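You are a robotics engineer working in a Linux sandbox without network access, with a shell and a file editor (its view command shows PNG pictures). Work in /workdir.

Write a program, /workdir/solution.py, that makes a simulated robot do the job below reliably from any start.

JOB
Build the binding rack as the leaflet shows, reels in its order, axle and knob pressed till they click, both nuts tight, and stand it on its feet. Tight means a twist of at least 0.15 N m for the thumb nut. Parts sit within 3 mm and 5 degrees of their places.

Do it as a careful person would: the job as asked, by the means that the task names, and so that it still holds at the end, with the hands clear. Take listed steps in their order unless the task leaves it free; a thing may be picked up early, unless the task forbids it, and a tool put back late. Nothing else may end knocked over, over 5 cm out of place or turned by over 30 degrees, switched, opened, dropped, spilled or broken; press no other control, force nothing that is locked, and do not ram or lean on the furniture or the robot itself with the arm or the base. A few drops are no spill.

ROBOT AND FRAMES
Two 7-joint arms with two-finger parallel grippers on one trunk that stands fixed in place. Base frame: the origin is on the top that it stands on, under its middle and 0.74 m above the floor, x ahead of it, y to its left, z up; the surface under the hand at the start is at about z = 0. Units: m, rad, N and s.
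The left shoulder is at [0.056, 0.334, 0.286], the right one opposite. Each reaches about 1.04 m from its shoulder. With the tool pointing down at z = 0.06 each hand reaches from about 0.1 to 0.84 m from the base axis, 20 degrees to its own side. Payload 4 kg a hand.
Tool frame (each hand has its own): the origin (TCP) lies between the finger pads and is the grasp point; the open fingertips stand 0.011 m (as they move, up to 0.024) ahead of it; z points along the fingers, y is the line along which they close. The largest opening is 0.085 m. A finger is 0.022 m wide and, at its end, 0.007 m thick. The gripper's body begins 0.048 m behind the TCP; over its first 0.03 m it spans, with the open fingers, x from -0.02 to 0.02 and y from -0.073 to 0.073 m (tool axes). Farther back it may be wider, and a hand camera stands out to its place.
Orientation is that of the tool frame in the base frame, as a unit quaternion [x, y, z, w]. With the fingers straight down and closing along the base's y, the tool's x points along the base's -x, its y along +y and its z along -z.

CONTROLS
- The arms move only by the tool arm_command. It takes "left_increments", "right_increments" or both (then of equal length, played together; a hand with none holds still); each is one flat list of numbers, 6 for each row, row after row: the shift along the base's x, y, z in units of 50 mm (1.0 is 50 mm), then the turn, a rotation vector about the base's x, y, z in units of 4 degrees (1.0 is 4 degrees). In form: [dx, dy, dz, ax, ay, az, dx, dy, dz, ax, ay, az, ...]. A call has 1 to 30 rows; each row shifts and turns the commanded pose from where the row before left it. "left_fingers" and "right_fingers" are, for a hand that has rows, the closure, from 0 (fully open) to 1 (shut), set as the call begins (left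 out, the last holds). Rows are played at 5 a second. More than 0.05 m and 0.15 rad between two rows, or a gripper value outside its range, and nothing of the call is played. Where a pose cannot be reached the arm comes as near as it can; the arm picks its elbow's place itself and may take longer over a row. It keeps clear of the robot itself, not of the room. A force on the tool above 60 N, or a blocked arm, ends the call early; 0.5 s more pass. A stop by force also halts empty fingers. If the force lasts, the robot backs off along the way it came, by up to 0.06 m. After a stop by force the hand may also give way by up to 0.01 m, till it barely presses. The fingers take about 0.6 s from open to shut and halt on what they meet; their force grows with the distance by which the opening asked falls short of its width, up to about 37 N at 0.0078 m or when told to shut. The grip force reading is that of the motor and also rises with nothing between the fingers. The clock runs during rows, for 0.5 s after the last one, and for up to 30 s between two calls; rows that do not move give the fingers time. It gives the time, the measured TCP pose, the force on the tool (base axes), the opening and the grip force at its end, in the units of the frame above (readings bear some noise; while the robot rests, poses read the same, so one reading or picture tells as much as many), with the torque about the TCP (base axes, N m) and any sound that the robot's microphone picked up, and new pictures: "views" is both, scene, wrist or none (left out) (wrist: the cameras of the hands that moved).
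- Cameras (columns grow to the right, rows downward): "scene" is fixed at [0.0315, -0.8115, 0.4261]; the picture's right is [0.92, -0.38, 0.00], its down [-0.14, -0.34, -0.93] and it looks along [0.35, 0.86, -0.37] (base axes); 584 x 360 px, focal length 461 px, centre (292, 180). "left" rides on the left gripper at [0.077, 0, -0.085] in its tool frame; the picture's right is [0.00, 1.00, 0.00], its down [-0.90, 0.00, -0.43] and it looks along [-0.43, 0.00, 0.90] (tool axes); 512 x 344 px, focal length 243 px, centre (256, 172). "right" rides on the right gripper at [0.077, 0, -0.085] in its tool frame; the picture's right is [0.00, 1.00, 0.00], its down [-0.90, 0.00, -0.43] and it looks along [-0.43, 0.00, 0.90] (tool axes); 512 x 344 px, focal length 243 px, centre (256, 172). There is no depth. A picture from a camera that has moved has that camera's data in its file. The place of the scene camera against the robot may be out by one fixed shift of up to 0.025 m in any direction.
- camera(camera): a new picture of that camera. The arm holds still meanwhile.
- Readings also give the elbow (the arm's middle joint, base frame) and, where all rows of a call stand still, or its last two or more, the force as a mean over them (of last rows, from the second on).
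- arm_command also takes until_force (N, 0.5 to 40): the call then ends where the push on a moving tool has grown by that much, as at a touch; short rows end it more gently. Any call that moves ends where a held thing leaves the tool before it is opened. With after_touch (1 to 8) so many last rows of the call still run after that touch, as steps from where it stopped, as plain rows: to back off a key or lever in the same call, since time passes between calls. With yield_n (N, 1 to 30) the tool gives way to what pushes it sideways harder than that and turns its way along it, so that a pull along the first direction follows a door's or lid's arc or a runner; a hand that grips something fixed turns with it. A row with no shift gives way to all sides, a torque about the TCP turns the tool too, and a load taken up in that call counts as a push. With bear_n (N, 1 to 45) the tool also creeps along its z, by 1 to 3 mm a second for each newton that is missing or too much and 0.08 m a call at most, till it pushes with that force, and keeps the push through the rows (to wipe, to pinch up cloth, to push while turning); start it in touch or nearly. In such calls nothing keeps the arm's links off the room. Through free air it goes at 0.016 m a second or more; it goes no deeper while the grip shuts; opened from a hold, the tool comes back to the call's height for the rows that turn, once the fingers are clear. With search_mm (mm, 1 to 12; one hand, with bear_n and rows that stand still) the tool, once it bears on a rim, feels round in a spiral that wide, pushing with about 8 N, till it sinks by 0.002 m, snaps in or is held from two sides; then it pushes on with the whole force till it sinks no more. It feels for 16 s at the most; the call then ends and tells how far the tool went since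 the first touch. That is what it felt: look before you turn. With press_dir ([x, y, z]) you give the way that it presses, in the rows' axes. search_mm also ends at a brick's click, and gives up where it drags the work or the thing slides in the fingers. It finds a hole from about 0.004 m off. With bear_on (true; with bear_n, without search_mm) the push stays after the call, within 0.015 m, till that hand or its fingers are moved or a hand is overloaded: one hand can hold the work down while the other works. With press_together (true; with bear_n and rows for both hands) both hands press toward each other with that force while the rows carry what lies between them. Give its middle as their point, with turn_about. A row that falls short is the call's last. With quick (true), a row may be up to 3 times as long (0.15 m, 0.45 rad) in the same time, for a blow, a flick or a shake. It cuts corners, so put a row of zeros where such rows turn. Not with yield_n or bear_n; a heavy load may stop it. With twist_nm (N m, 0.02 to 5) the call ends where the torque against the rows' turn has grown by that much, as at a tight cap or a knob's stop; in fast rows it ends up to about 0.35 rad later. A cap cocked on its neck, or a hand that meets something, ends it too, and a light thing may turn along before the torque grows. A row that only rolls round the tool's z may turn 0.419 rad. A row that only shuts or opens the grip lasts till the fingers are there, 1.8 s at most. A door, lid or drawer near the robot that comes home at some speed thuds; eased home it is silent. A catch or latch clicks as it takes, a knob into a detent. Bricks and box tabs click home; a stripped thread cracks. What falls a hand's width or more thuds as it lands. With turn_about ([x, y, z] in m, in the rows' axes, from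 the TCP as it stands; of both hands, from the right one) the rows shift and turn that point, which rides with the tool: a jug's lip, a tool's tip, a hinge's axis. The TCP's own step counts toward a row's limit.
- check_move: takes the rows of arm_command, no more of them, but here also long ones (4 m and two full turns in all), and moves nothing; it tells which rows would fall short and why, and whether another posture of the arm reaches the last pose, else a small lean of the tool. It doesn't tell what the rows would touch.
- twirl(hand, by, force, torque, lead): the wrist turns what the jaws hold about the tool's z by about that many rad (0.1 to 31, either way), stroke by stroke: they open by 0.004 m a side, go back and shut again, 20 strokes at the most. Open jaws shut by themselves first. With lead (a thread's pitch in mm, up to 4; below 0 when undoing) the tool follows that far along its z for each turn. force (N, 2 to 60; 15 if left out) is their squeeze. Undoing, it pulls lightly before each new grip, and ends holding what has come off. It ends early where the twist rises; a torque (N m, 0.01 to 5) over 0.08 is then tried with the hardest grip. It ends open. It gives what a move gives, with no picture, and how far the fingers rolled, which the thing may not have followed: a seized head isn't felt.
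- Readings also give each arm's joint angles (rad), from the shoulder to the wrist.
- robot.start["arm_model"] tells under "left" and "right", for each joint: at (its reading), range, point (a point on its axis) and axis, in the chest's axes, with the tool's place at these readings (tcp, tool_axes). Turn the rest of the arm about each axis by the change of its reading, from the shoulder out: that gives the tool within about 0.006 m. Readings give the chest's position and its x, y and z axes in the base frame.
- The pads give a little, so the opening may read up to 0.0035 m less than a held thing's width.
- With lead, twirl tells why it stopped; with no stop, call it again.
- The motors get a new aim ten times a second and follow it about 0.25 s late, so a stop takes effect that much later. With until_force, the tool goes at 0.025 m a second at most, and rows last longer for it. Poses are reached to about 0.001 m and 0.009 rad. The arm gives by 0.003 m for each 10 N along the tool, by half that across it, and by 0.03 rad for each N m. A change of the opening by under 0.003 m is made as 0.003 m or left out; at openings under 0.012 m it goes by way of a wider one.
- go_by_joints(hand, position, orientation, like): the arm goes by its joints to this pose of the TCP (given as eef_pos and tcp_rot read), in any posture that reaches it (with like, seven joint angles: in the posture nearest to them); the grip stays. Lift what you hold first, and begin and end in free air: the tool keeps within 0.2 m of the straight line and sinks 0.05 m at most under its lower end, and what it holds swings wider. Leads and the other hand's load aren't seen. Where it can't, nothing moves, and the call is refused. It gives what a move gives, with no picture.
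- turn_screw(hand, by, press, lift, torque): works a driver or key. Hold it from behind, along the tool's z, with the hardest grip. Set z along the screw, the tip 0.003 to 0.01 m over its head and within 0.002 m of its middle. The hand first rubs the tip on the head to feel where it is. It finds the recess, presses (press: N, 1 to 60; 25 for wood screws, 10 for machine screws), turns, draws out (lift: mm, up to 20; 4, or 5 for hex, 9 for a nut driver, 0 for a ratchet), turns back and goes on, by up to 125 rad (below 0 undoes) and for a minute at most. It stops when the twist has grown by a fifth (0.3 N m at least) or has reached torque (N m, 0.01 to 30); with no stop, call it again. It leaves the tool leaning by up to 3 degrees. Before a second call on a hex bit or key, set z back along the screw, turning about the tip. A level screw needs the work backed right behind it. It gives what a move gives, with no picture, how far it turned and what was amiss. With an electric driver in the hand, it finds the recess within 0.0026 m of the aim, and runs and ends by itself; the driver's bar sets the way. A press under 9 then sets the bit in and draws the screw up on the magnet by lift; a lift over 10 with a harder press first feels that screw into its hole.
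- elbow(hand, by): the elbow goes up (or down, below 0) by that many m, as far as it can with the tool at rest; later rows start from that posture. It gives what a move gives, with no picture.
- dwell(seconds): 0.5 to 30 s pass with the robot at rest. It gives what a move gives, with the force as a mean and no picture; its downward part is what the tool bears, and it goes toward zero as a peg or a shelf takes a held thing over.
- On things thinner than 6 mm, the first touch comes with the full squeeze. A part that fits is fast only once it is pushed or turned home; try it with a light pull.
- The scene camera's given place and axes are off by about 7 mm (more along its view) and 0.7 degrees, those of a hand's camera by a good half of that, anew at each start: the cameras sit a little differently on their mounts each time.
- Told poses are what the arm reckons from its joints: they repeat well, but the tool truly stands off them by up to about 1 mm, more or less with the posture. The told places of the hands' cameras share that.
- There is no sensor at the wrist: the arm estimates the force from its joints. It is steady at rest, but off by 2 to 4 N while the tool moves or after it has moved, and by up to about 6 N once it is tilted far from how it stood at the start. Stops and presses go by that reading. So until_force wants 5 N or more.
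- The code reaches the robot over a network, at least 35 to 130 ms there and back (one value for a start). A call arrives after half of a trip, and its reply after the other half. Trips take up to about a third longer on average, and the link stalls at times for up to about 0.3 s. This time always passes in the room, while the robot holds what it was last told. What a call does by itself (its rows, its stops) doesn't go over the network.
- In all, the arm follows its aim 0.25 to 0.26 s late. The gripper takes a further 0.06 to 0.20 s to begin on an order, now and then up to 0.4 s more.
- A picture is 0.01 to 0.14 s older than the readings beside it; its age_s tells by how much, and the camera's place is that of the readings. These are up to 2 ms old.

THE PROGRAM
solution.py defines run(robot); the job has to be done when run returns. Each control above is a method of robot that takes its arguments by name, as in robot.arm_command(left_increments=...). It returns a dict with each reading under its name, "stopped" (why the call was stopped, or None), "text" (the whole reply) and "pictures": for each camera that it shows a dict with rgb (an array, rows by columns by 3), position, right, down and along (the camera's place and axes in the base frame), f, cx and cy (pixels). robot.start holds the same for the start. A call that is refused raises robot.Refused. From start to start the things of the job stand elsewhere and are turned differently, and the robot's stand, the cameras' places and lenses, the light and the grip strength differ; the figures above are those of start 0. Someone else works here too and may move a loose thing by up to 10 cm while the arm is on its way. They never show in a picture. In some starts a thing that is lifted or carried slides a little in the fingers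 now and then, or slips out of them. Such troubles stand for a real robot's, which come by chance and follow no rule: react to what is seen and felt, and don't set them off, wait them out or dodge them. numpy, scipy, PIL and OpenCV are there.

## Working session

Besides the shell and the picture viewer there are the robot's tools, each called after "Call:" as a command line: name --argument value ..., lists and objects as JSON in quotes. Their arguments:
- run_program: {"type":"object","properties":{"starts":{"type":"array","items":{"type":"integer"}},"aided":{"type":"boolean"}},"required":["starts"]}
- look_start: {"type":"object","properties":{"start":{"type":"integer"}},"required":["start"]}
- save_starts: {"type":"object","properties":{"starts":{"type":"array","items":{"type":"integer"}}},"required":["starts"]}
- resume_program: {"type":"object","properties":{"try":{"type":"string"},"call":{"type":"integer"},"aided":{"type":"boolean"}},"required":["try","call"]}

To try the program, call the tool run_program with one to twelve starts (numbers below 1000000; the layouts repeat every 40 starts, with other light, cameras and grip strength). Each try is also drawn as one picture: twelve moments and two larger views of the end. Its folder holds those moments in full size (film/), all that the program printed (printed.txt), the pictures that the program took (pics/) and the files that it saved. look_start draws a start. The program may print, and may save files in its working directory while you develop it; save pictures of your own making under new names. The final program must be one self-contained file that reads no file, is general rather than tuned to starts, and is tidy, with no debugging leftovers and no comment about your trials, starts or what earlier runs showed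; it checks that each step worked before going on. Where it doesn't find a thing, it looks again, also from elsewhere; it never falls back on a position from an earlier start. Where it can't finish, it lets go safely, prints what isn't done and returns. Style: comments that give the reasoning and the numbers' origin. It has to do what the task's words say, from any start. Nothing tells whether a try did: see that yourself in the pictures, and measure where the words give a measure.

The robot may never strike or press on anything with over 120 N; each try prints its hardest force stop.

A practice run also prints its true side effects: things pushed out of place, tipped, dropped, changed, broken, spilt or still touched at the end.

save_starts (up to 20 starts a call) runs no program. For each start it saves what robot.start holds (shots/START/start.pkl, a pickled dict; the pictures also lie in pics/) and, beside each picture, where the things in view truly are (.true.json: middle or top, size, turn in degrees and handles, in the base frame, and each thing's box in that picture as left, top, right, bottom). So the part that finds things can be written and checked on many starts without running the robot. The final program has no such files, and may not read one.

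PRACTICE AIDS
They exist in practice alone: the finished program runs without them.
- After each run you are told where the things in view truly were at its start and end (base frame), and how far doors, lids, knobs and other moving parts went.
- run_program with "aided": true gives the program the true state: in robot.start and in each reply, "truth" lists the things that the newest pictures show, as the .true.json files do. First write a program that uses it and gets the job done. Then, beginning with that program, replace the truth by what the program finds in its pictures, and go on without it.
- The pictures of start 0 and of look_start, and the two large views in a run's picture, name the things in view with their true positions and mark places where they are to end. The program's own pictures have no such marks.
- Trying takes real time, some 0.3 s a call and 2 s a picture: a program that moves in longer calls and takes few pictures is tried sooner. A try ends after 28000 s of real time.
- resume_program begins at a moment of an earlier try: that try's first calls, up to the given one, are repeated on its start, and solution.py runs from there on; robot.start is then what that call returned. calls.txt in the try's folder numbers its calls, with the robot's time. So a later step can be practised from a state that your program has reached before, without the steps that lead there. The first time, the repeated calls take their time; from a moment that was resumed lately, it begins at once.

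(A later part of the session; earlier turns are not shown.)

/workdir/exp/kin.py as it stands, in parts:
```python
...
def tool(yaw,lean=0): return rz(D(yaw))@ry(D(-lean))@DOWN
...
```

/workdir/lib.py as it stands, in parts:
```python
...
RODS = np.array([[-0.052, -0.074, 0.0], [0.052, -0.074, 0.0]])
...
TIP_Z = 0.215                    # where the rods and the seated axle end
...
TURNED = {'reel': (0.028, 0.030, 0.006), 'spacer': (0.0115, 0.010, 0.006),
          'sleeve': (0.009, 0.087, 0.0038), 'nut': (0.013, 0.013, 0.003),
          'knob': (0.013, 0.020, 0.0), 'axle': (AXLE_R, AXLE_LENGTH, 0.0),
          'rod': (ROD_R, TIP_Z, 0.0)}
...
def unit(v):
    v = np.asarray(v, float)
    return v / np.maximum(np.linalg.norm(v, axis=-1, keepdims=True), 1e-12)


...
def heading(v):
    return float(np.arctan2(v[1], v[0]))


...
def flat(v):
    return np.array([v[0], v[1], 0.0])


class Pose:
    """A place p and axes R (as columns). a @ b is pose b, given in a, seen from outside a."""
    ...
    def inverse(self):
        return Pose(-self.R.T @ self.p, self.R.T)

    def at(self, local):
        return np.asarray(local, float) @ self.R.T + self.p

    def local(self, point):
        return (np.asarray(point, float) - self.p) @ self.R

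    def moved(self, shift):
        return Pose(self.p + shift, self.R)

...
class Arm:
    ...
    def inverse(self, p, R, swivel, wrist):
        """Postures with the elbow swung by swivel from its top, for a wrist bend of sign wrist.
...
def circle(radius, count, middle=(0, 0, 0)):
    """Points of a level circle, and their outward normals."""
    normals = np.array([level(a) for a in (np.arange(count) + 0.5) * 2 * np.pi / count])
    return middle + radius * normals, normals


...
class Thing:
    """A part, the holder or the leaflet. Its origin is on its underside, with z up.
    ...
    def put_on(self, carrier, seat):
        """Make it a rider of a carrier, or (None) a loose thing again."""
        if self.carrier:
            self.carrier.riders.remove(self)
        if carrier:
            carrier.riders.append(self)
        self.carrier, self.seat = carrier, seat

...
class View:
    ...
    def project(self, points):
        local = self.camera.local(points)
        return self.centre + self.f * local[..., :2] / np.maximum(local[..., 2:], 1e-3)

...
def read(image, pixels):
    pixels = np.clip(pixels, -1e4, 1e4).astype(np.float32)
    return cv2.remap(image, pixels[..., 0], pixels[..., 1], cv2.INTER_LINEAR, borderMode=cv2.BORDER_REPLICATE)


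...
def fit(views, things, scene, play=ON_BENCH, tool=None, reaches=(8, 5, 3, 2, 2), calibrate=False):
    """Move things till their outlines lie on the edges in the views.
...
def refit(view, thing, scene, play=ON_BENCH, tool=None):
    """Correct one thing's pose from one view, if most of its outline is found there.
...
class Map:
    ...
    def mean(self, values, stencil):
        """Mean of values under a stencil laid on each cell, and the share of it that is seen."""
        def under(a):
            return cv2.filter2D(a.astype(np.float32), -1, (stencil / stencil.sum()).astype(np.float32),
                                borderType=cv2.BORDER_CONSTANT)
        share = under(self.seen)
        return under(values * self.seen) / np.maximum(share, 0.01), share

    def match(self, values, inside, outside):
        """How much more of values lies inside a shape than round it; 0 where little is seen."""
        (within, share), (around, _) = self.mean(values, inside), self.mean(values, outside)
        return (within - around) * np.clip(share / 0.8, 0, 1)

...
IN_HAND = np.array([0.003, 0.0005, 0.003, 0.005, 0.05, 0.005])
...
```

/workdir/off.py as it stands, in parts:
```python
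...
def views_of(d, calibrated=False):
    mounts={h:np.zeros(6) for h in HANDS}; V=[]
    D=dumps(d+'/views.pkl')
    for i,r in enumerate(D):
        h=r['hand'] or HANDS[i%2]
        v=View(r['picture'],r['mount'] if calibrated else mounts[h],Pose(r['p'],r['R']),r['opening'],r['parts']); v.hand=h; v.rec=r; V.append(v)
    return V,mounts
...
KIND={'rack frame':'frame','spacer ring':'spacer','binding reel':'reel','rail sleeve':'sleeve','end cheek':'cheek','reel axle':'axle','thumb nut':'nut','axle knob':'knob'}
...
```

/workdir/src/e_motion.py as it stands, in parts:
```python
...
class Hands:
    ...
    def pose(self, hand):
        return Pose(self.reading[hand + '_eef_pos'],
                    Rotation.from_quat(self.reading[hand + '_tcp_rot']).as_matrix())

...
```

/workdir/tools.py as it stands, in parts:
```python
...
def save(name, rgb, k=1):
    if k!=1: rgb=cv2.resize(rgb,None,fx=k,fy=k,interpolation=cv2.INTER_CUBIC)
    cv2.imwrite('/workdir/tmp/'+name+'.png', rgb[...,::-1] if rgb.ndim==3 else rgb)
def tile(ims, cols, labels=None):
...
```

Call:
run_program --starts '[0,1,2,3,4,14]' --aided true

```text
start 0: the program ran to its end; ended at 609 s after 423 calls; force stops 0; side effects: br rail3 is still touched; picture: runs/017_start0/film.png
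truly, at the start (base frame, m): rack frame middle [0.291, 0.066, 0.107], turned 92.0 degrees; spacer ring middle [0.42, -0.174, 0.005], turned 16.0 degrees; binding reel middle [0.168, -0.228, 0.015], turned 67.0 degrees; spacer ring middle [0.197, -0.053, 0.005], turned 90.0 degrees; binding reel middle [0.371, -0.259, 0.015], turned -16.0 degrees; spacer ring middle [0.431, -0.421, 0.005], turned 173.0 degrees; binding reel middle [0.155, -0.135, 0.015], turned 23.0 degrees; spacer ring middle [0.408, 0.02, 0.005], turned -145.0 degrees; binding reel middle [0.374, -0.071, 0.015], turned 26.0 degrees; spacer ring middle [0.236, -0.292, 0.005], turned -77.0 degrees; rail sleeve middle [0.474, 0.337, 0.06], turned -89.0 degrees; rail sleeve middle [0.475, 0.287, 0.06], turned -89.0 degrees; rail sleeve middle [0.475, 0.237, 0.06], turned -89.0 degrees; rail sleeve middle [0.476, 0.187, 0.06], turned -89.0 degrees; end cheek middle [0.241, 0.253, 0.007], turned -74.0 degrees; reel axle middle [0.473, 0.39, 0.11], turned -89.0 degrees
truly, at the end (base frame, m): rack frame middle [0.287, 0.067, 0.107], turned 88.0 degrees; binding reel middle [0.253, 0.069, 0.042], turned -128.0 degrees; binding reel middle [0.253, 0.068, 0.082], turned 28.0 degrees; binding reel middle [0.254, 0.069, 0.122], turned 97.0 degrees; spacer ring middle [0.254, 0.068, 0.181], turned -162.0 degrees; binding reel middle [0.253, 0.069, 0.161], turned 160.0 degrees; rail sleeve middle [0.474, 0.337, 0.06], turned -89.0 degrees; rail sleeve middle [0.474, 0.287, 0.06], turned -89.0 degrees; rail sleeve middle [0.475, 0.237, 0.06], turned -89.0 degrees; rail sleeve middle [0.325, 0.015, 0.24], turned 28.0 degrees; end cheek middle [0.241, 0.253, 0.007], turned -74.0 degrees; reel axle middle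 [0.254, 0.068, 0.108], turned -152.0 degrees; axle knob middle [0.398, -0.327, 0.01], turned -72.0 degrees; rack leaflet middle [0.624, -0.011, 0.133], turned -90.0 degrees; rail holder middle [0.474, 0.29, 0.02], turned -89.0 degrees; thread box middle [0.21, -0.61, 0.015], turned -2.0 degrees
EXC <run_path>.Trouble: stuck

start 1: the program ran to its end; ended at 535 s after 363 calls; force stops 0; side effects: none; picture: runs/017_start1/film.png
truly, at the start (base frame, m): rack frame middle [0.339, 0.13, 0.107], turned -173.0 degrees; spacer ring middle [-0.019, -0.086, 0.005], turned -150.0 degrees; binding reel middle [0.269, -0.019, 0.015], turned 72.0 degrees; spacer ring middle [0.183, 0.129, 0.005], turned -135.0 degrees; binding reel middle [0.29, -0.21, 0.015], turned -77.0 degrees; spacer ring middle [0.077, 0.03, 0.005], turned -149.0 degrees; binding reel middle [0.041, -0.227, 0.015], turned -158.0 degrees; spacer ring middle [0.07, -0.156, 0.005], turned -63.0 degrees; binding reel middle [0.155, -0.185, 0.015], turned 110.0 degrees; spacer ring middle [0.366, -0.025, 0.005], turned -150.0 degrees; rail sleeve middle [0.349, 0.419, 0.06], turned -107.0 degrees; rail sleeve middle [0.334, 0.372, 0.06], turned -107.0 degrees; rail sleeve middle [0.319, 0.324, 0.06], turned -107.0 degrees; rail sleeve middle [0.304, 0.276, 0.06], turned -107.0 degrees; end cheek middle [0.173, 0.616, 0.007], turned 167.0 degrees; reel axle middle [0.365, 0.47, 0.11], turned -107.0 degrees
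truly, at the end (base frame, m): rack frame middle [0.34, 0.121, 0.107], turned -171.0 degrees; spacer ring middle [-0.019, -0.086, 0.005], turned -150.0 degrees; binding reel middle [0.344, 0.088, 0.042], turned 67.0 degrees; binding reel middle [0.345, 0.089, 0.082], turned -99.0 degrees; binding reel middle [0.345, 0.088, 0.122], turned 75.0 degrees; binding reel middle [0.345, 0.089, 0.162], turned 58.0 degrees; spacer ring middle [0.345, 0.089, 0.062], turned -132.0 degrees; rail sleeve middle [0.349, 0.419, 0.06], turned -107.0 degrees; rail sleeve middle [0.334, 0.372, 0.06], turned -107.0 degrees; rail sleeve middle [0.319, 0.324, 0.06], turned -107.0 degrees; rail sleeve middle [0.304, 0.276, 0.06], turned -107.0 degrees; end cheek middle [0.173, 0.616, 0.007], turned 167.0 degrees; reel axle middle [0.345, 0.089, 0.108], turned -171.0 degrees; thumb nut middle [0.094, 0.13, 0.007], turned -95.0 degrees; thumb nut middle [-0.038, 0.272, 0.007], turned 180.0 degrees; axle knob middle [0.369, -0.113, 0.01], turned 32.0 degrees
EXC <run_path>.Trouble: no free way leads to the spacer

start 2: the program ran to its end; ended at 761 s after 559 calls; force stops 0; side effects: br rail0 is still touched; picture: runs/017_start2/film.png
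truly, at the start (base frame, m): rack frame middle [0.39, 0.083, 0.107], turned -87.0 degrees; spacer ring middle [0.471, -0.274, 0.005], turned 38.0 degrees; binding reel middle [0.221, -0.153, 0.015], turned 92.0 degrees; spacer ring middle [0.345, -0.116, 0.005], turned 119.0 degrees; binding reel middle [0.214, -0.072, 0.015], turned -110.0 degrees; spacer ring middle [0.484, 0.149, 0.005], turned 7.0 degrees; binding reel middle [0.306, -0.248, 0.015], turned -67.0 degrees; spacer ring middle [0.127, -0.198, 0.005], turned -21.0 degrees; binding reel middle [0.388, -0.256, 0.015], turned 0.0 degrees; spacer ring middle [0.447, -0.173, 0.005], turned 167.0 degrees; rail sleeve middle [0.419, 0.429, 0.06], turned -100.0 degrees; rail sleeve middle [0.41, 0.38, 0.06], turned -100.0 degrees; rail sleeve middle [0.401, 0.33, 0.06], turned -100.0 degrees; rail sleeve middle [0.392, 0.281, 0.06], turned -100.0 degrees; end cheek middle [0.181, 0.111, 0.007], turned -86.0 degrees; reel axle middle [0.429, 0.481, 0.11], turned -100.0 degrees
truly, at the end (base frame, m): rack frame middle [0.395, 0.082, 0.107], turned -91.0 degrees; binding reel middle [0.428, 0.082, 0.042], turned -74.0 degrees; binding reel middle [0.428, 0.081, 0.082], turned -153.0 degrees; spacer ring middle [0.428, 0.082, 0.181], turned -8.0 degrees; binding reel middle [0.428, 0.081, 0.122], turned -127.0 degrees; binding reel middle [0.428, 0.081, 0.161], turned -1.0 degrees; rail sleeve middle [0.354, 0.029, 0.24], turned -156.0 degrees; rail sleeve middle [0.354, 0.134, 0.145], turned -140.0 degrees; rail sleeve middle [0.353, 0.029, 0.058], turned 157.0 degrees; rail sleeve middle [0.355, 0.135, 0.058], turned 7.0 degrees; end cheek middle [0.181, 0.111, 0.007], turned -86.0 degrees; reel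 axle middle [0.428, 0.081, 0.108], turned -151.0 degrees; thumb nut middle [0.553, 0.33, 0.007], turned 61.0 degrees; thumb nut middle [0.316, 0.248, 0.007], turned 114.0 degrees; axle knob middle [0.456, -0.029, 0.01], turned 110.0 degrees; rack leaflet middle [0.628, 0.027, 0.133], turned -90.0 degrees
EXC <run_path>.Trouble: stuck

start 3: the program ran to its end; ended at 298 s after 209 calls; force stops 0; side effects: none; picture: runs/017_start3/film.png
truly, at the start (base frame, m): rack frame middle [0.338, 0.154, 0.107], turned -8.0 degrees; spacer ring middle [0.453, 0.211, 0.005], turned 10.0 degrees; binding reel middle [0.117, -0.063, 0.015], turned -56.0 degrees; spacer ring middle [0.158, -0.254, 0.005], turned -127.0 degrees; binding reel middle [0.342, -0.231, 0.015], turned 154.0 degrees; spacer ring middle [0.189, -0.084, 0.005], turned 37.0 degrees; binding reel middle [0.15, 0.146, 0.015], turned 64.0 degrees; spacer ring middle [0.374, -0.154, 0.005], turned 88.0 degrees; binding reel middle [0.41, -0.073, 0.015], turned -18.0 degrees; spacer ring middle [0.331, -0.063, 0.005], turned -5.0 degrees; rail sleeve middle [0.401, 0.434, 0.06], turned -84.0 degrees; rail sleeve middle [0.407, 0.384, 0.06], turned -84.0 degrees; rail sleeve middle [0.412, 0.334, 0.06], turned -84.0 degrees; rail sleeve middle [0.417, 0.285, 0.06], turned -84.0 degrees; end cheek middle [0.222, 0.339, 0.007], turned 180.0 degrees; reel axle middle [0.396, 0.486, 0.11], turned -84.0 degrees
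truly, at the end (base frame, m): rack frame middle [0.34, 0.159, 0.107], turned -10.0 degrees; binding reel middle [0.346, 0.191, 0.042], turned -24.0 degrees; spacer ring middle [0.158, -0.254, 0.005], turned -127.0 degrees; binding reel middle [0.359, -0.221, 0.015], turned 151.0 degrees; spacer ring middle [0.345, 0.191, 0.062], turned 102.0 degrees; binding reel middle [0.15, 0.146, 0.015], turned 64.0 degrees; spacer ring middle [0.374, -0.154, 0.005], turned 88.0 degrees; binding reel middle [0.41, -0.073, 0.015], turned -18.0 degrees; spacer ring middle [0.331, -0.063, 0.005], turned -5.0 degrees; rail sleeve middle [0.401, 0.433, 0.06], turned -84.0 degrees; rail sleeve middle [0.407, 0.384, 0.06], turned -84.0 degrees; rail sleeve middle [0.412, 0.334, 0.06], turned -84.0 degrees; rail sleeve middle [0.417, 0.284, 0.06], turned -84.0 degrees; end cheek middle [0.222, 0.339, 0.007], turned 180.0 degrees; reel axle middle [0.346, 0.191, 0.108], turned -145.0 degrees; thumb nut middle [0.259, 0.461, 0.007], turned 26.0 degrees
EXC <run_path>.Slipped: the yellow reel slipped out of the left hand

start 4: the program ran to its end; ended at 154 s after 94 calls; force stops 0; side effects: br axle is still touched; picture: runs/017_start4/film.png
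truly, at the start (base frame, m): rack frame middle [0.374, 0.139, 0.107], turned -10.0 degrees; spacer ring middle [0.101, -0.006, 0.005], turned -163.0 degrees; binding reel middle [0.287, -0.273, 0.015], turned 171.0 degrees; spacer ring middle [0.114, -0.15, 0.005], turned -57.0 degrees; binding reel middle [0.458, -0.226, 0.015], turned 46.0 degrees; spacer ring middle [0.215, 0.043, 0.005], turned 111.0 degrees; binding reel middle [0.149, 0.091, 0.015], turned 10.0 degrees; spacer ring middle [0.331, -0.339, 0.005], turned -90.0 degrees; binding reel middle [0.316, -0.138, 0.015], turned 55.0 degrees; spacer ring middle [0.447, -0.053, 0.005], turned -73.0 degrees; rail sleeve middle [0.514, 0.441, 0.06], turned -97.0 degrees; rail sleeve middle [0.509, 0.392, 0.06], turned -97.0 degrees; rail sleeve middle [0.503, 0.342, 0.06], turned -97.0 degrees; rail sleeve middle [0.497, 0.292, 0.06], turned -97.0 degrees; end cheek middle [0.183, 0.456, 0.007], turned 85.0 degrees; reel axle middle [0.521, 0.494, 0.11], turned -97.0 degrees
truly, at the end (base frame, m): rack frame middle [0.374, 0.142, 0.107], turned -9.0 degrees; spacer ring middle [0.101, -0.006, 0.005], turned -163.0 degrees; binding reel middle [0.287, -0.273, 0.015], turned 171.0 degrees; spacer ring middle [0.114, -0.15, 0.005], turned -57.0 degrees; binding reel middle [0.458, -0.226, 0.015], turned 46.0 degrees; spacer ring middle [0.38, 0.175, 0.022], turned -74.0 degrees; binding reel middle [0.149, 0.091, 0.015], turned 10.0 degrees; spacer ring middle [0.331, -0.339, 0.005], turned -90.0 degrees; binding reel middle [0.316, -0.138, 0.015], turned 55.0 degrees; spacer ring middle [0.447, -0.053, 0.005], turned -73.0 degrees; rail sleeve middle [0.514, 0.441, 0.06], turned -97.0 degrees; rail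 sleeve middle [0.497, 0.292, 0.06], turned -97.0 degrees; end cheek middle [0.183, 0.456, 0.007], turned 85.0 degrees; reel axle middle [0.379, 0.174, 0.108], turned -144.0 degrees; thumb nut middle [0.426, 0.488, 0.007], turned -171.0 degrees; thumb nut middle [0.332, 0.277, 0.007], turned -77.0 degrees
EXC <run_path>.Slipped: the spacer slipped out of the left hand

start 14: the program ran to its end; ended at 113 s after 64 calls; force stops 0; side effects: none; picture: runs/017_start14/film.png
truly, at the start (base frame, m): rack frame middle [0.375, 0.231, 0.107], turned -5.0 degrees; spacer ring middle [0.341, -0.018, 0.005], turned 26.0 degrees; binding reel middle [0.324, -0.141, 0.015], turned -53.0 degrees; spacer ring middle [0.541, -0.241, 0.005], turned -53.0 degrees; binding reel middle [0.426, -0.291, 0.015], turned -92.0 degrees; spacer ring middle [0.231, 0.177, 0.005], turned 19.0 degrees; binding reel middle [0.348, 0.057, 0.015], turned -107.0 degrees; spacer ring middle [0.351, 0.133, 0.005], turned -75.0 degrees; binding reel middle [0.267, -0.305, 0.015], turned 63.0 degrees; spacer ring middle [0.475, -0.005, 0.005], turned 77.0 degrees; rail sleeve middle [0.393, 0.499, 0.06], turned -86.0 degrees; rail sleeve middle [0.396, 0.449, 0.06], turned -86.0 degrees; rail sleeve middle [0.4, 0.399, 0.06], turned -86.0 degrees; rail sleeve middle [0.403, 0.349, 0.06], turned -86.0 degrees; end cheek middle [0.167, 0.459, 0.007], turned -96.0 degrees; reel axle middle [0.389, 0.552, 0.11], turned -86.0 degrees
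truly, at the end (base frame, m): rack frame middle [0.375, 0.232, 0.107], turned -5.0 degrees; spacer ring middle [0.341, -0.018, 0.005], turned 26.0 degrees; binding reel middle [0.324, -0.141, 0.015], turned -53.0 degrees; spacer ring middle [0.541, -0.241, 0.005], turned -53.0 degrees; binding reel middle [0.426, -0.291, 0.015], turned -92.0 degrees; spacer ring middle [0.231, 0.177, 0.005], turned 19.0 degrees; binding reel middle [0.348, 0.057, 0.015], turned -107.0 degrees; spacer ring middle [0.351, 0.133, 0.005], turned -75.0 degrees; binding reel middle [0.267, -0.305, 0.015], turned 63.0 degrees; spacer ring middle [0.475, -0.005, 0.005], turned 77.0 degrees; rail sleeve middle [0.393, 0.499, 0.06], turned -86.0 degrees; rail sleeve middle [0.396, 0.449, 0.06], turned -86.0 degrees; rail sleeve middle [0.4, 0.399, 0.06], turned -86.0 degrees; rail sleeve middle [0.403, 0.35, 0.06], turned -86.0 degrees; end cheek middle [0.167, 0.459, 0.007], turned -96.0 degrees; reel axle middle [0.378, 0.265, 0.108], turned -140.0 degrees
EXC <run_path>.Trouble: the spacer cannot be taken as its seat requires
```

```bash
cd /workdir; cat > summ.py <<'E'
import sys,glob,re
for d in sorted(glob.glob('/workdir/runs/%s_*'%sys.argv[1])):
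    L=open(d+'/dev.txt').read().splitlines(); out=[]
    for l in L:
        if l.startswith('== take'):
            m=re.match(r'== take (.*?) \[.*\] (\w)\w+ lean (\S+)',l); out.append(' %s:%s%s'%(m[1].replace(' reel',''),m[2],'' if m[3] in('0','38') else '/'+m[3]))
        elif l.startswith('SHORT'): out.append('.')
        elif 'measure' in l and ' False ' in l: out.append('<%s F v%s>'%(l.split()[0][7:],l.split()[1][1:]))
        elif 'REFUSED' in l: out.append('<ref>')
        elif 'thud' in l: out.append('<thud %s>'%l.split()[0])
        elif l.startswith(('!!','press')): out.append(' {'+l.strip('! ')[:90]+'}')
        elif l.startswith(('<run','real')) or 'Error' in l[:20]: out.append(' | '+l[:110])
    print(d.split('/')[-1],''.join(out))
E
python summ.py 017
```

```text
017_start0  axle:l. {press True} spacer:l. red:r. spacer:r. yellow:r. spacer:r. teal:r. spacer:r. purple:r. spacer:l. sleeve:l..... | <run_path>.Trouble: stuck | real 843 s, cpu 16 s
017_start1  axle:l. {press True} spacer:l... red:l. spacer:l... yellow:r. spacer:r. teal:r. spacer:r. purple:r. spacer:l | <run_path>.Trouble: no free way leads to the spacer | real 770 s, cpu 14 s
017_start14  axle:l. {press True} | <run_path>.Trouble: the spacer cannot be taken as its seat requires | real 108 s, cpu 7 s
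017_start2  axle:l. {press True} spacer:r. red:r. spacer:r. yellow:r. spacer:r. teal:r. spacer:r.... purple:r. spacer:l. sleeve:l...... sleeve:l. sleeve:l.. sleeve:l.. | <run_path>.Trouble: stuck | real 1220 s, cpu 18 s
017_start3  axle:l. {press True} spacer:l. red:l..... spacer:l. yellow:l | <run_path>.Slipped: the yellow reel slipped out of the left hand | real 343 s, cpu 9 s
017_start4  axle:l. {press True} spacer:l | <run_path>.Slipped: the spacer slipped out of the left hand | real 157 s, cpu 8 s
```

```bash
cd /workdir; for s in 3 4; do echo "--- $s"; grep -B14 Traceback runs/017_start$s/dev.txt | cut -c1-260 | head -14; done; for s in 0 2; do echo "--- $s"; awk '/== take sleeve/{f=1} f' runs/017_start$s/dev.txt | grep -E "take|measure_hold|SHORT|v[0-9]+ frame" | cut -c1-170; done
```

```text
--- 3
  191 t277 arm_c l 1 {'left_fingers': 0.18} [0.3599 0.2698 0.2795] F [-0.7 -0.8  0.2] w 0.07  
  192 t279 go_by l   [0.454  0.0741 0.2343] F [-0.4  1.  -1. ] w 0.07 dq 0.01 
  193 t282 go_by l   [ 0.3678 -0.2058  0.1573] F [0.8 0.4 0.8] w 0.07 dq 0.04 
    measure v195 yellow reel True 50/0.94 50/0.86 50/0.86 moved [ 0.5 -0.5 -0. ] turn [ 0. -0.  0.] est-true [ 0.5 -0.9  0. ] tilt 0
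  196 t284 arm_c l 7  [ 0.3461 -0.228   0.0724] F [1.7 0.4 0.2] w 0.07  
    measure v198 yellow reel True 50/0.88 50/0.82 50/0.82 moved [-0.5 -0.2 -0. ] turn [-0.  0. -0.] est-true [-0.1 -1.2  0. ] tilt 0
  199 t286 arm_c l 4  [ 0.346  -0.228   0.0391] F [ 0.4  1.4 -0.6] w 0.07  
  200 t288 arm_c l 5 {'until_force': 10.0} [ 0.3449 -0.2288  0.0279] F [-1.3  1.1 -1.2] w 0.07  
  201 t289 arm_c l 3  [ 0.3467 -0.2282  0.0282] F [-1.2  1.8 -0.4] w 0.07  
  203 t291 arm_c l 2  [ 0.3463 -0.2281  0.0277] F [-0.6  1.4  0.5] w 0.07  
  205 t293 arm_c l 2  [ 0.3462 -0.228   0.0277] F [-1.2  2.3  1.1] w 0.07  
  207 t295 arm_c l 1 {'left_fingers': 1.0} [ 0.3461 -0.228   0.0277] F [-0.8  2.6  1.3] w 0.0547  
  208 t296 arm_c l 6  [ 0.3457 -0.2289  0.0721] F [-0.1 -0.1 -0.8] w 0.0547  
  209 t298 arm_c l 7  [ 0.3644 -0.2093  0.145 ] F [-0.1  1.  -1.1] w 0.0  ['stopped in row 5 (left hand): the held thing left the tool; the commanded pose is now the measured one']
--- 4
  77 t129 arm_c l 6 {'until_force': 10.0} [0.2144 0.036  0.0276] F [-0.7 -1.6 -1.3] w 0.0368  
  78 t130 arm_c l 3  [0.2155 0.0358 0.0281] F [-1.3  0.2  0.7] w 0.0368  
  80 t132 arm_c l 1 {'left_fingers': 1.0} [0.2156 0.0358 0.0281] F [-1.4  0.2  0.8] w 0.022  
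  81 t134 arm_c l 6  [0.2154 0.0358 0.073 ] F [0.7 1.  0.4] w 0.022  
  82 t136 arm_c l 7  [0.2147 0.005  0.1577] F [-1.  -0.4 -0.8] w 0.022  
## ckpt 82 lower
  83 t138 go_by l   [0.2566 0.0898 0.28  ] F [2.5 1.3 0.6] w 0.022 dq 0.01 
  84 t142 go_by l   [0.3936 0.2534 0.2805] F [ 0.1  0.4 -2.3] w 0.022 dq 0.01 
    measure_hold v86 spacer True 17/0.76 17/0.76 17/0.76 moved [ 0.   0.2 -0.1] turn [ 0.6 -0.1  0. ] est-true [ 0.6 -0.8  0.3] tilt 0
    measure v86 frame True 91/1.00 91/1.00 91/1.00 moved [ 0.4  0.7 -0. ] turn [-0.  -0.   0.2] est-true [0.6 1.1 0. ] tilt 0 dyaw 0.1
  87 t144 arm_c l 6  [0.3808 0.182  0.2539] F [-1.7 -0.4 -0.8] w 0.022  
  88 t146 arm_c l 3  [0.3823 0.1821 0.2486] F [ 0.4  0.4 -0.2] w 0.022  
  90 t147 arm_c l 2  [0.3812 0.1821 0.2488] F [ 0.3  1.1 -0.1] w 0.022  
  94 t154 arm_c l 30 {'until_force': 7.0} [0.3807 0.1815 0.1385] F [ 1.5  1.8 -1.2] w 0.0096  ["stopped in row 25 (left hand): the force on the tool changed by as much as was asked; the commanded pose now lies on the row's line, as far along as t"]
--- 0
== take sleeve [0.4765 0.1866 0.016 ] left lean 38 side -89 cost 0.18
    measure_hold v387 sleeve True 39/0.95 39/0.95 39/0.95 moved [-0.  -0.1 -0.1] turn [-0.2  0.4  0. ] est-true [-0.4  0.2 -0.5] tilt 0
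    measure v387 frame True 35/0.91 35/0.91 35/0.91 moved [ 0.7  0.2 -0. ] turn [0.  0.  0.1] est-true [0.8 0.5 0. ] tilt 0 dyaw 0.1
SHORT sleeve [0. 0. 0.] 0.20059403939216358 0.20099999999999998
SHORT sleeve [0.002 0.    0.   ] 0.20063371548346481 0.20099999999999998
SHORT sleeve [0.001  0.0017 0.    ] 0.20069403939216363 0.20099999999999998
SHORT sleeve [-0.001   0.0017  0.    ] 0.20055906898147308 0.20099999999999998
SHORT sleeve [-0.002  0.     0.   ] 0.18241279448212583 0.20099999999999998
--- 2
== take sleeve [0.3916 0.2813 0.016 ] left lean 38 side -25 cost 0.27
    measure_hold v401 sleeve True 39/0.97 39/0.97 39/0.97 moved [ 0.3 -0.5  0. ] turn [-0.5  0.1  0. ] est-true [-0.1 -0.1  0.2] tilt 0
    measure v401 frame True 66/0.92 66/0.92 66/0.92 moved [-0.2  1.   0. ] turn [-0.   0.  -0.3] est-true [-0.7  0.5  0. ] tilt 0 dyaw 0.0
SHORT sleeve [0. 0. 0.] 0.20066839030019581 0.20099999999999998
SHORT sleeve [0.002 0.    0.   ] 0.2006728071218333 0.20099999999999998
SHORT sleeve [0.001  0.0017 0.    ] 0.2006728071218333 0.20099999999999998
SHORT sleeve [-0.001   0.0017  0.    ] 0.20072971404969478 0.20099999999999998
SHORT sleeve [-0.002  0.     0.   ] 0.20042971404969476 0.20099999999999998
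SHORT sleeve [-0.001  -0.0017  0.    ] -0.00028543570751445556 0.20099999999999998
    measure v453 frame True 58/0.91 58/0.90 58/0.90 moved [-0.3 -1.5  0. ] turn [-0.   0.   0.6] est-true [0.  0.9 0. ] tilt 0 dyaw -0.4
== take sleeve [0.4006 0.3305 0.016 ] left lean 38 side -25 cost 0.29
    measure_hold v470 sleeve True 39/0.90 41/0.90 41/0.93 moved [ 0.4  0.9 -0.4] turn [ 1.1 -1.   0. ] est-true [-0.1  1.2 -0.9] tilt 0
    measure v470 frame True 62/0.89 62/0.89 62/0.89 moved [-0.3 -0.1  0. ] turn [0.  0.  0.1] est-true [-0.3  0.9  0. ] tilt 0 dyaw -0.3
SHORT sleeve [0. 0. 0.] -0.000765884254429982 0.20099999999999998
    measure v484 frame True 51/0.92 51/0.92 51/0.92 moved [-0.4 -0.6 -0. ] turn [ 0.  -0.  -0.4] est-true [-0.7  0.3  0. ] tilt 0 dyaw 0.3
== take sleeve [0.4095 0.3797 0.016 ] left lean 38 side -85 cost 0.20
    measure_hold v501 sleeve True 39/0.97 41/0.88 41/0.90 moved [-0.1  0.4 -0.3] turn [ 0.4 -0.2  0. ] est-true [ 0.5  0.6 -0.4] tilt 0
    measure v501 frame True 11/0.73 9/0.78 0/0.00 moved [-0.7 -0.1  0. ] turn [0.  0.  0.1] est-true [-1.4  0.2  0. ] tilt 0 dyaw 0.4
SHORT sleeve [0. 0. 0.] 0.1136076370249843 0.114
SHORT sleeve [0.002 0.    0.   ] -1.923092185901476e-05 0.114
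    measure v526 frame True 10/0.80 10/0.60 9/0.67 moved [0.1 0.2 0. ] turn [ 0.  0. -0.] est-true [-1.4  0.3  0. ] tilt 0 dyaw 0.4
== take sleeve [0.4185 0.4289 0.016 ] left lean 38 side -85 cost 0.19
    measure_hold v547 sleeve True 38/0.87 41/0.90 41/0.83 moved [ 0.2  1.1 -0.5] turn [ 1.  -0.7  0. ] est-true [ 0.2  1.5 -0.9] tilt 1
    measure v547 frame True 51/0.88 51/0.92 51/0.92 moved [ 0.5 -0.   0. ] turn [ 0.  -0.  -0.2] est-true [-0.9  0.3  0. ] tilt 0 dyaw 0.2
SHORT sleeve [0. 0. 0.] 0.11309139713796898 0.114
SHORT sleeve [0.002 0.    0.   ] 0.09500113307427832 0.114
```

```bash
cd /workdir && cat > tmp/a1.py <<'E'
from off import *
ims=[]
for run,ns in (('017_start0',(387,392,414)),('017_start2',(401,406,470,547,552))):
  V,m=views_of('runs/'+run,True)
  L=[v for v in V if v.rec['stack'][2]=='lower']
  for n in ns:
    v=min(L,key=lambda v:abs(v.rec['n']-n))
    T=[Thing(k,Pose(p,R)) for k,n,p,R,l in v.rec['things']]
    fr=[t for t in T if t.kind=='frame'][0]; held=max([t for t in T if t.kind in('sleeve',)],key=lambda t:t.pose.p[2])
    rods=[Thing('rod',fr.pose@Pose(r)) for r in RODS]
    im=cv2.resize(v.rgb,None,fx=3,fy=3,interpolation=cv2.INTER_CUBIC)
    for r in rods:
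        u=(v.project(r.pose.at((0,0,TIP_Z)))+0.5)*3; cv2.circle(im,tuple(u.astype(int).tolist()),2,(255,0,0),-1)
    ims.append(im[:620,560:980])
save('a',tile(ims,4))
E
./py tmp/a1.py
```

```text
(no output)
```

View /workdir/tmp/a.png

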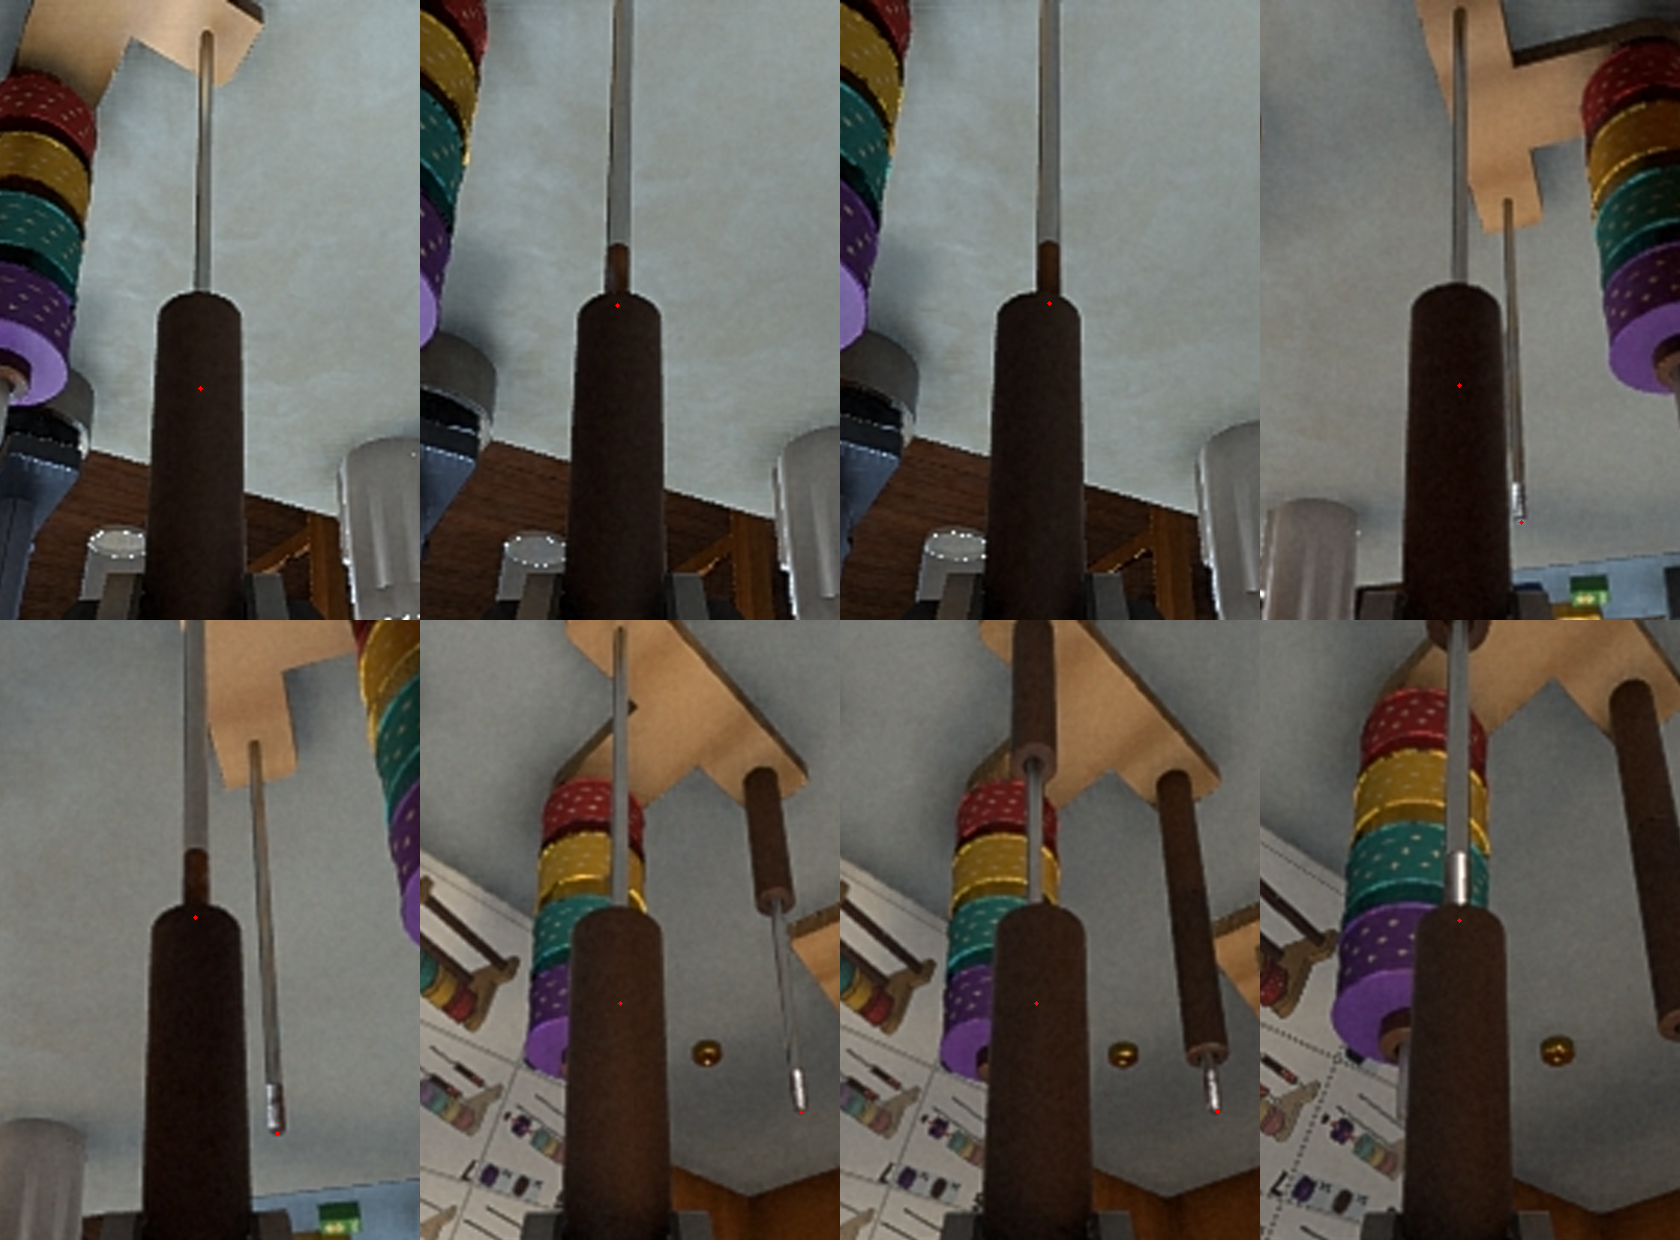

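```bash
cd /workdir && cat > tmp/a5.py <<'E'
from off import *
import lib
NAME={v:k for k,v in KIND.items()}
def things_of(v):
    T=[Thing(k,Pose(p,R)) for k,n,p,R,l in v.rec['things']]
    fr=[t for t in T if t.kind=='frame'][0]; ho=[t for t in T if t.kind=='holder'][0]
    for t in T:
        if t.kind in TURNED:
            l=fr.pose.local(t.pose.p)
            if min(np.hypot(*(l-r)[:2]) for r in [0*Z,*RODS])<0.0001: t.put_on(fr,fr.pose.inverse()@t.pose)
            elif t.kind in('sleeve','axle') and t.pose.p[2]<0.02: t.put_on(ho,ho.pose.inverse()@t.pose)
    return T,fr
def tru(v,t):
    c=[x for x in v.rec['truth'] if x['name']==NAME[t.kind]]
    return min(c,key=lambda x:np.linalg.norm((x['centre']-t.middle)))
cases=[]
for run in sorted(glob.glob('runs/017_*')):
    V,m=views_of(run,True)
    for i,v in enumerate(V):
        st=[x.rec['stack'][2] for x in V[i:i+4]]
        if st==['take','take','lower','lower']: cases.append(V[i:i+4])
if __name__=='__main__':
  R={}
  for a,b,c,d in cases:
    T,fr=things_of(c); k=int(np.argmin([np.linalg.norm(t.pose.at((0,0,t.height*0.7))-c.tool.p) if t.kind in TURNED else 9 for t in T])); held=T[k]
    if held.kind=='axle': continue
    hold0=c.tool.inverse()@held.pose
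    Ta,_=things_of(a); t=Ta[k]; refit(a,t,Ta); p1=t.pose.p; refit(b,t,Ta); p2=t.pose.p
    fit([a,b],[t],Ta,np.array([.02,.02,.002,1e-5,1e-5,1e-5]),reaches=(3,2,2)); p3=t.pose.p
    def H(p):
        dlt=b.tool.R.T@(p-p2); dlt[1]=0; return hold0.moved(dlt)
    holds={'far':H(p1),'near':hold0,'joint':H(p3)}
    for nm,base,play in (('near+hand',hold0,IN_HAND),('joint+tight',H(p3),np.array([.0003,.0001,.0003,.001,.004,.001])),('joint+vtight',H(p3),np.array([.0001,.00003,.0001,.0003,.001,.0003]))):
        held.pose=c.tool@base; refit(c,held,[],play,c.tool); holds[nm]=c.tool.inverse()@held.pose
    held.pose=c.tool@hold0
    frames={}
    refit(c,fr,T); frames['look']=fr.pose
    held.pose=d.tool@hold0
    ex=flat(unit(flat(d.tool.R[:,0]))); ey=np.cross(Z,ex)
    th=tru(d,held); tf=tru(d,fr)
    # frame truth: centre + yaw (1 degree) -> use the centre only
    for fn,fp in frames.items():
        ef=fp.at((0,-0.033,0))-tf['centre']
        for hn,h in holds.items():
            eh=(d.tool@h).at((0,0,held.height/2))-th['centre']
            R.setdefault((hn,fn,held.kind),[]).append([(eh-ef)@ex,(eh-ef)@ey,eh[2]])
  for key in sorted(R,key=lambda k:k[::-1]):
    e=np.array(R[key])*1000; print(key,len(e),'mean',e.mean(0).round(2),'sd',e.std(0).round(2))
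E
./py tmp/a5.py
```

```text
('far', 'look', 'reel') 13 mean [ 0.12 -0.3   0.03] sd [1.15 0.62 0.42]
('joint', 'look', 'reel') 13 mean [-0.44 -0.3  -0.39] sd [1.12 0.61 0.29]
('joint+tight', 'look', 'reel') 13 mean [-0.68 -0.29  0.15] sd [1.17 0.62 0.44]
('joint+vtight', 'look', 'reel') 13 mean [-0.45 -0.3  -0.37] sd [1.13 0.61 0.27]
('near', 'look', 'reel') 13 mean [-0.06 -0.3   0.03] sd [1.16 0.61 0.42]
('near+hand', 'look', 'reel') 13 mean [-1.99 -0.16  0.08] sd [0.73 0.62 0.38]
('far', 'look', 'sleeve') 5 mean [-0.48  0.68 -0.35] sd [0.68 0.44 0.24]
('joint', 'look', 'sleeve') 5 mean [-0.92  0.68 -0.65] sd [0.76 0.44 0.32]
('joint+tight', 'look', 'sleeve') 5 mean [-1.    0.63 -0.56] sd [0.77 0.46 0.4 ]
('joint+vtight', 'look', 'sleeve') 5 mean [-0.93  0.68 -0.64] sd [0.77 0.44 0.33]
('near', 'look', 'sleeve') 5 mean [-0.71  0.68 -0.35] sd [0.62 0.44 0.24]
('near+hand', 'look', 'sleeve') 5 mean [-1.22  0.3  -0.6 ] sd [0.43 0.37 0.35]
('far', 'look', 'spacer') 17 mean [-0.23 -0.18 -0.06] sd [1.27 0.53 0.44]
('joint', 'look', 'spacer') 17 mean [-0.25 -0.18  0.02] sd [1.33 0.53 0.48]
('joint+tight', 'look', 'spacer') 17 mean [-0.29 -0.17  0.12] sd [1.3  0.53 0.55]
('joint+vtight', 'look', 'spacer') 17 mean [-0.25 -0.18  0.03] sd [1.33 0.53 0.48]
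('near', 'look', 'spacer') 17 mean [-0.41 -0.18 -0.06] sd [1.27 0.53 0.44]
('near+hand', 'look', 'spacer') 17 mean [-1.03 -0.1  -0.01] sd [1.15 0.45 0.51]
```

```bash
cd /workdir && cat > tmp/a6.py <<'E'
exec(open('tmp/a5.py').read().split("if __name__")[0])
for a,b,c,d in cases:
    T,fr=things_of(c); k=int(np.argmin([np.linalg.norm(t.pose.at((0,0,t.height*0.7))-c.tool.p) if t.kind in TURNED else 9 for t in T])); held=T[k]
    if held.kind=='axle': continue
    hold0=c.tool.inverse()@held.pose
    Ta,_=things_of(a); t=Ta[k]; refit(a,t,Ta); refit(b,t,Ta)
    exb=unit(flat(b.tool.R[:,0])); ep=(t.middle-tru(b,t)['centre'])@exb
    refit(c,held,[],IN_HAND,c.tool); h1=c.tool.inverse()@held.pose
    refit(c,fr,T)
    ex=unit(flat(d.tool.R[:,0])); held.pose=d.tool@hold0
    th=tru(d,held); tf=tru(d,fr); ef=fr.pose.at((0,-0.033,0))-tf['centre']
    e0=(d.tool@hold0).at((0,0,held.height/2))-th['centre']; e1=(d.tool@h1).at((0,0,held.height/2))-th['centre']
    print(d.hand[0],(d.mount*1000).round()[:3],held.kind.ljust(6),'side %4.0f'%np.degrees(heading(ex)),'pick %5.1f | frame %5.1f held %5.1f inhand %5.1f | z %4.1f %4.1f'%(ep*1000,ef@ex*1000,e0@ex*1000,e1@ex*1000,e0[2]*1000,e1[2]*1000),d.opening)
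E
./py tmp/a6.py
```

```text
l [ 1.  5. -8.] spacer side -118 pick  -0.2 | frame  -0.3 held   0.6 inhand   0.1 | z -0.4  0.0 0.0221
r [-2. -2. -2.] reel   side  167 pick  -0.8 | frame  -1.2 held   0.2 inhand  -2.4 | z -0.5 -0.0 0.0557
r [-2. -2. -2.] spacer side  166 pick  -0.5 | frame  -1.3 held   0.0 inhand  -1.6 | z -0.1  0.3 0.0239
r [-2. -2. -2.] reel   side  167 pick  -1.0 | frame  -1.5 held  -1.1 inhand  -2.4 | z -0.3  0.3 0.0541
r [-2. -2. -2.] spacer side  166 pick  -0.2 | frame  -1.2 held   0.5 inhand  -1.1 | z -1.1  0.4 0.0223
r [-2. -2. -2.] reel   side  166 pick  -0.9 | frame  -0.7 held  -1.0 inhand  -3.1 | z -0.1 -0.1 0.0557
r [-2. -2. -2.] spacer side -150 pick  -0.8 | frame  -0.6 held  -0.3 inhand  -1.0 | z  0.4  0.7 0.0237
r [-2. -2. -2.] reel   side  165 pick  -0.3 | frame  -1.0 held  -0.2 inhand  -2.2 | z -0.0  0.3 0.0559
l [ 1.  5. -8.] spacer side  -62 pick  -0.3 | frame   0.1 held  -0.1 inhand  -0.2 | z  0.2 -0.2 0.0237
l [ 1.  5. -8.] sleeve side   28 pick  -0.8 | frame   0.9 held  -0.6 inhand  -0.7 | z -0.5 -0.6 0.0189
l [-3. -0. -1.] spacer side -114 pick   0.7 | frame   0.8 held   0.5 inhand  -0.4 | z -0.2 -0.4 0.0241
l [-3. -0. -1.] reel   side -113 pick   1.0 | frame   0.6 held   0.7 inhand  -1.5 | z  0.2  0.0 0.0559
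l [-3. -0. -1.] spacer side -114 pick   0.9 | frame   1.9 held  -0.0 inhand  -0.4 | z -0.4 -0.6 0.0226
r [-2. -1. -0.] reel   side  -55 pick  -0.4 | frame   0.4 held  -0.9 inhand  -2.5 | z -0.3 -0.7 0.0544
r [-2. -1. -0.] spacer side  -55 pick   0.1 | frame   0.0 held  -0.8 inhand  -1.7 | z -0.2 -0.3 0.0233
r [-2. -1. -0.] reel   side  -54 pick   0.3 | frame  -0.1 held   0.1 inhand  -1.9 | z  0.6  0.2 0.0555
r [-2. -1. -0.] spacer side  -54 pick  -0.7 | frame   0.5 held  -1.7 inhand  -1.8 | z -0.0 -0.7 0.0226
r [-2. -1. -0.] reel   side  -52 pick  -0.1 | frame   0.3 held  -1.3 inhand  -2.3 | z -0.4 -0.5 0.0551
r [ 2.  1. -1.] spacer side  -57 pick  -0.7 | frame  -1.3 held  -1.7 inhand  -2.1 | z  0.4  0.4 0.0224
r [ 2.  1. -1.] reel   side  -59 pick   0.9 | frame  -1.5 held   0.2 inhand  -3.0 | z  1.1  0.9 0.0543
r [ 2.  1. -1.] spacer side  -60 pick  -0.7 | frame  -1.2 held  -1.2 inhand  -1.6 | z  0.7  0.7 0.0237
r [ 2.  1. -1.] reel   side  -75 pick  -0.6 | frame  -1.1 held  -1.2 inhand  -2.8 | z -0.1 -0.1 0.0549
r [ 2.  1. -1.] spacer side  -76 pick  -0.3 | frame  -0.7 held  -0.3 inhand  -0.5 | z  0.3  0.3 0.0231
r [ 2.  1. -1.] reel   side  -46 pick   0.5 | frame  -1.2 held  -0.5 inhand  -2.8 | z  0.2  0.1 0.0551
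r [ 2.  1. -1.] spacer side  -62 pick   0.7 | frame  -0.7 held  -0.3 inhand  -1.3 | z  0.3  0.4 0.0237
r [ 2.  1. -1.] reel   side  -61 pick  -0.3 | frame  -0.8 held  -0.6 inhand  -2.9 | z  0.1  0.3 0.0559
l [0. 2. 5.] spacer side   29 pick  -0.0 | frame  -0.6 held  -0.2 inhand  -0.5 | z -0.7 -1.0 0.0237
l [0. 2. 5.] sleeve side   74 pick  -0.5 | frame   0.3 held  -0.3 inhand  -0.6 | z -0.3 -0.2 0.0177
l [0. 2. 5.] sleeve side -135 pick  -1.2 | frame  -0.4 held  -0.0 inhand  -0.9 | z -0.5 -0.9 0.0177
l [0. 2. 5.] sleeve side -120 pick   0.0 | frame   0.6 held  -0.6 inhand  -0.9 | z  0.1 -0.2 0.0185
l [0. 2. 5.] sleeve side -136 pick   0.2 | frame   0.4 held  -0.3 inhand  -1.2 | z -0.6 -1.1 0.0177
l [6. 5. 3.] spacer side   21 pick  -0.2 | frame   1.0 held  -0.6 inhand  -1.3 | z  0.3  0.6 0.024
l [6. 5. 3.] reel   side   21 pick  -0.6 | frame   1.4 held  -1.3 inhand  -2.3 | z -0.1  0.2 0.0544
l [6. 5. 3.] spacer side   80 pick  -0.7 | frame   1.6 held  -0.9 inhand  -2.0 | z -0.2 -0.3 0.0219
l [ 1.  0. -8.] spacer side   80 pick  -1.1 | frame   1.2 held  -1.3 inhand  -1.1 | z -0.3 -0.4 0.022
```

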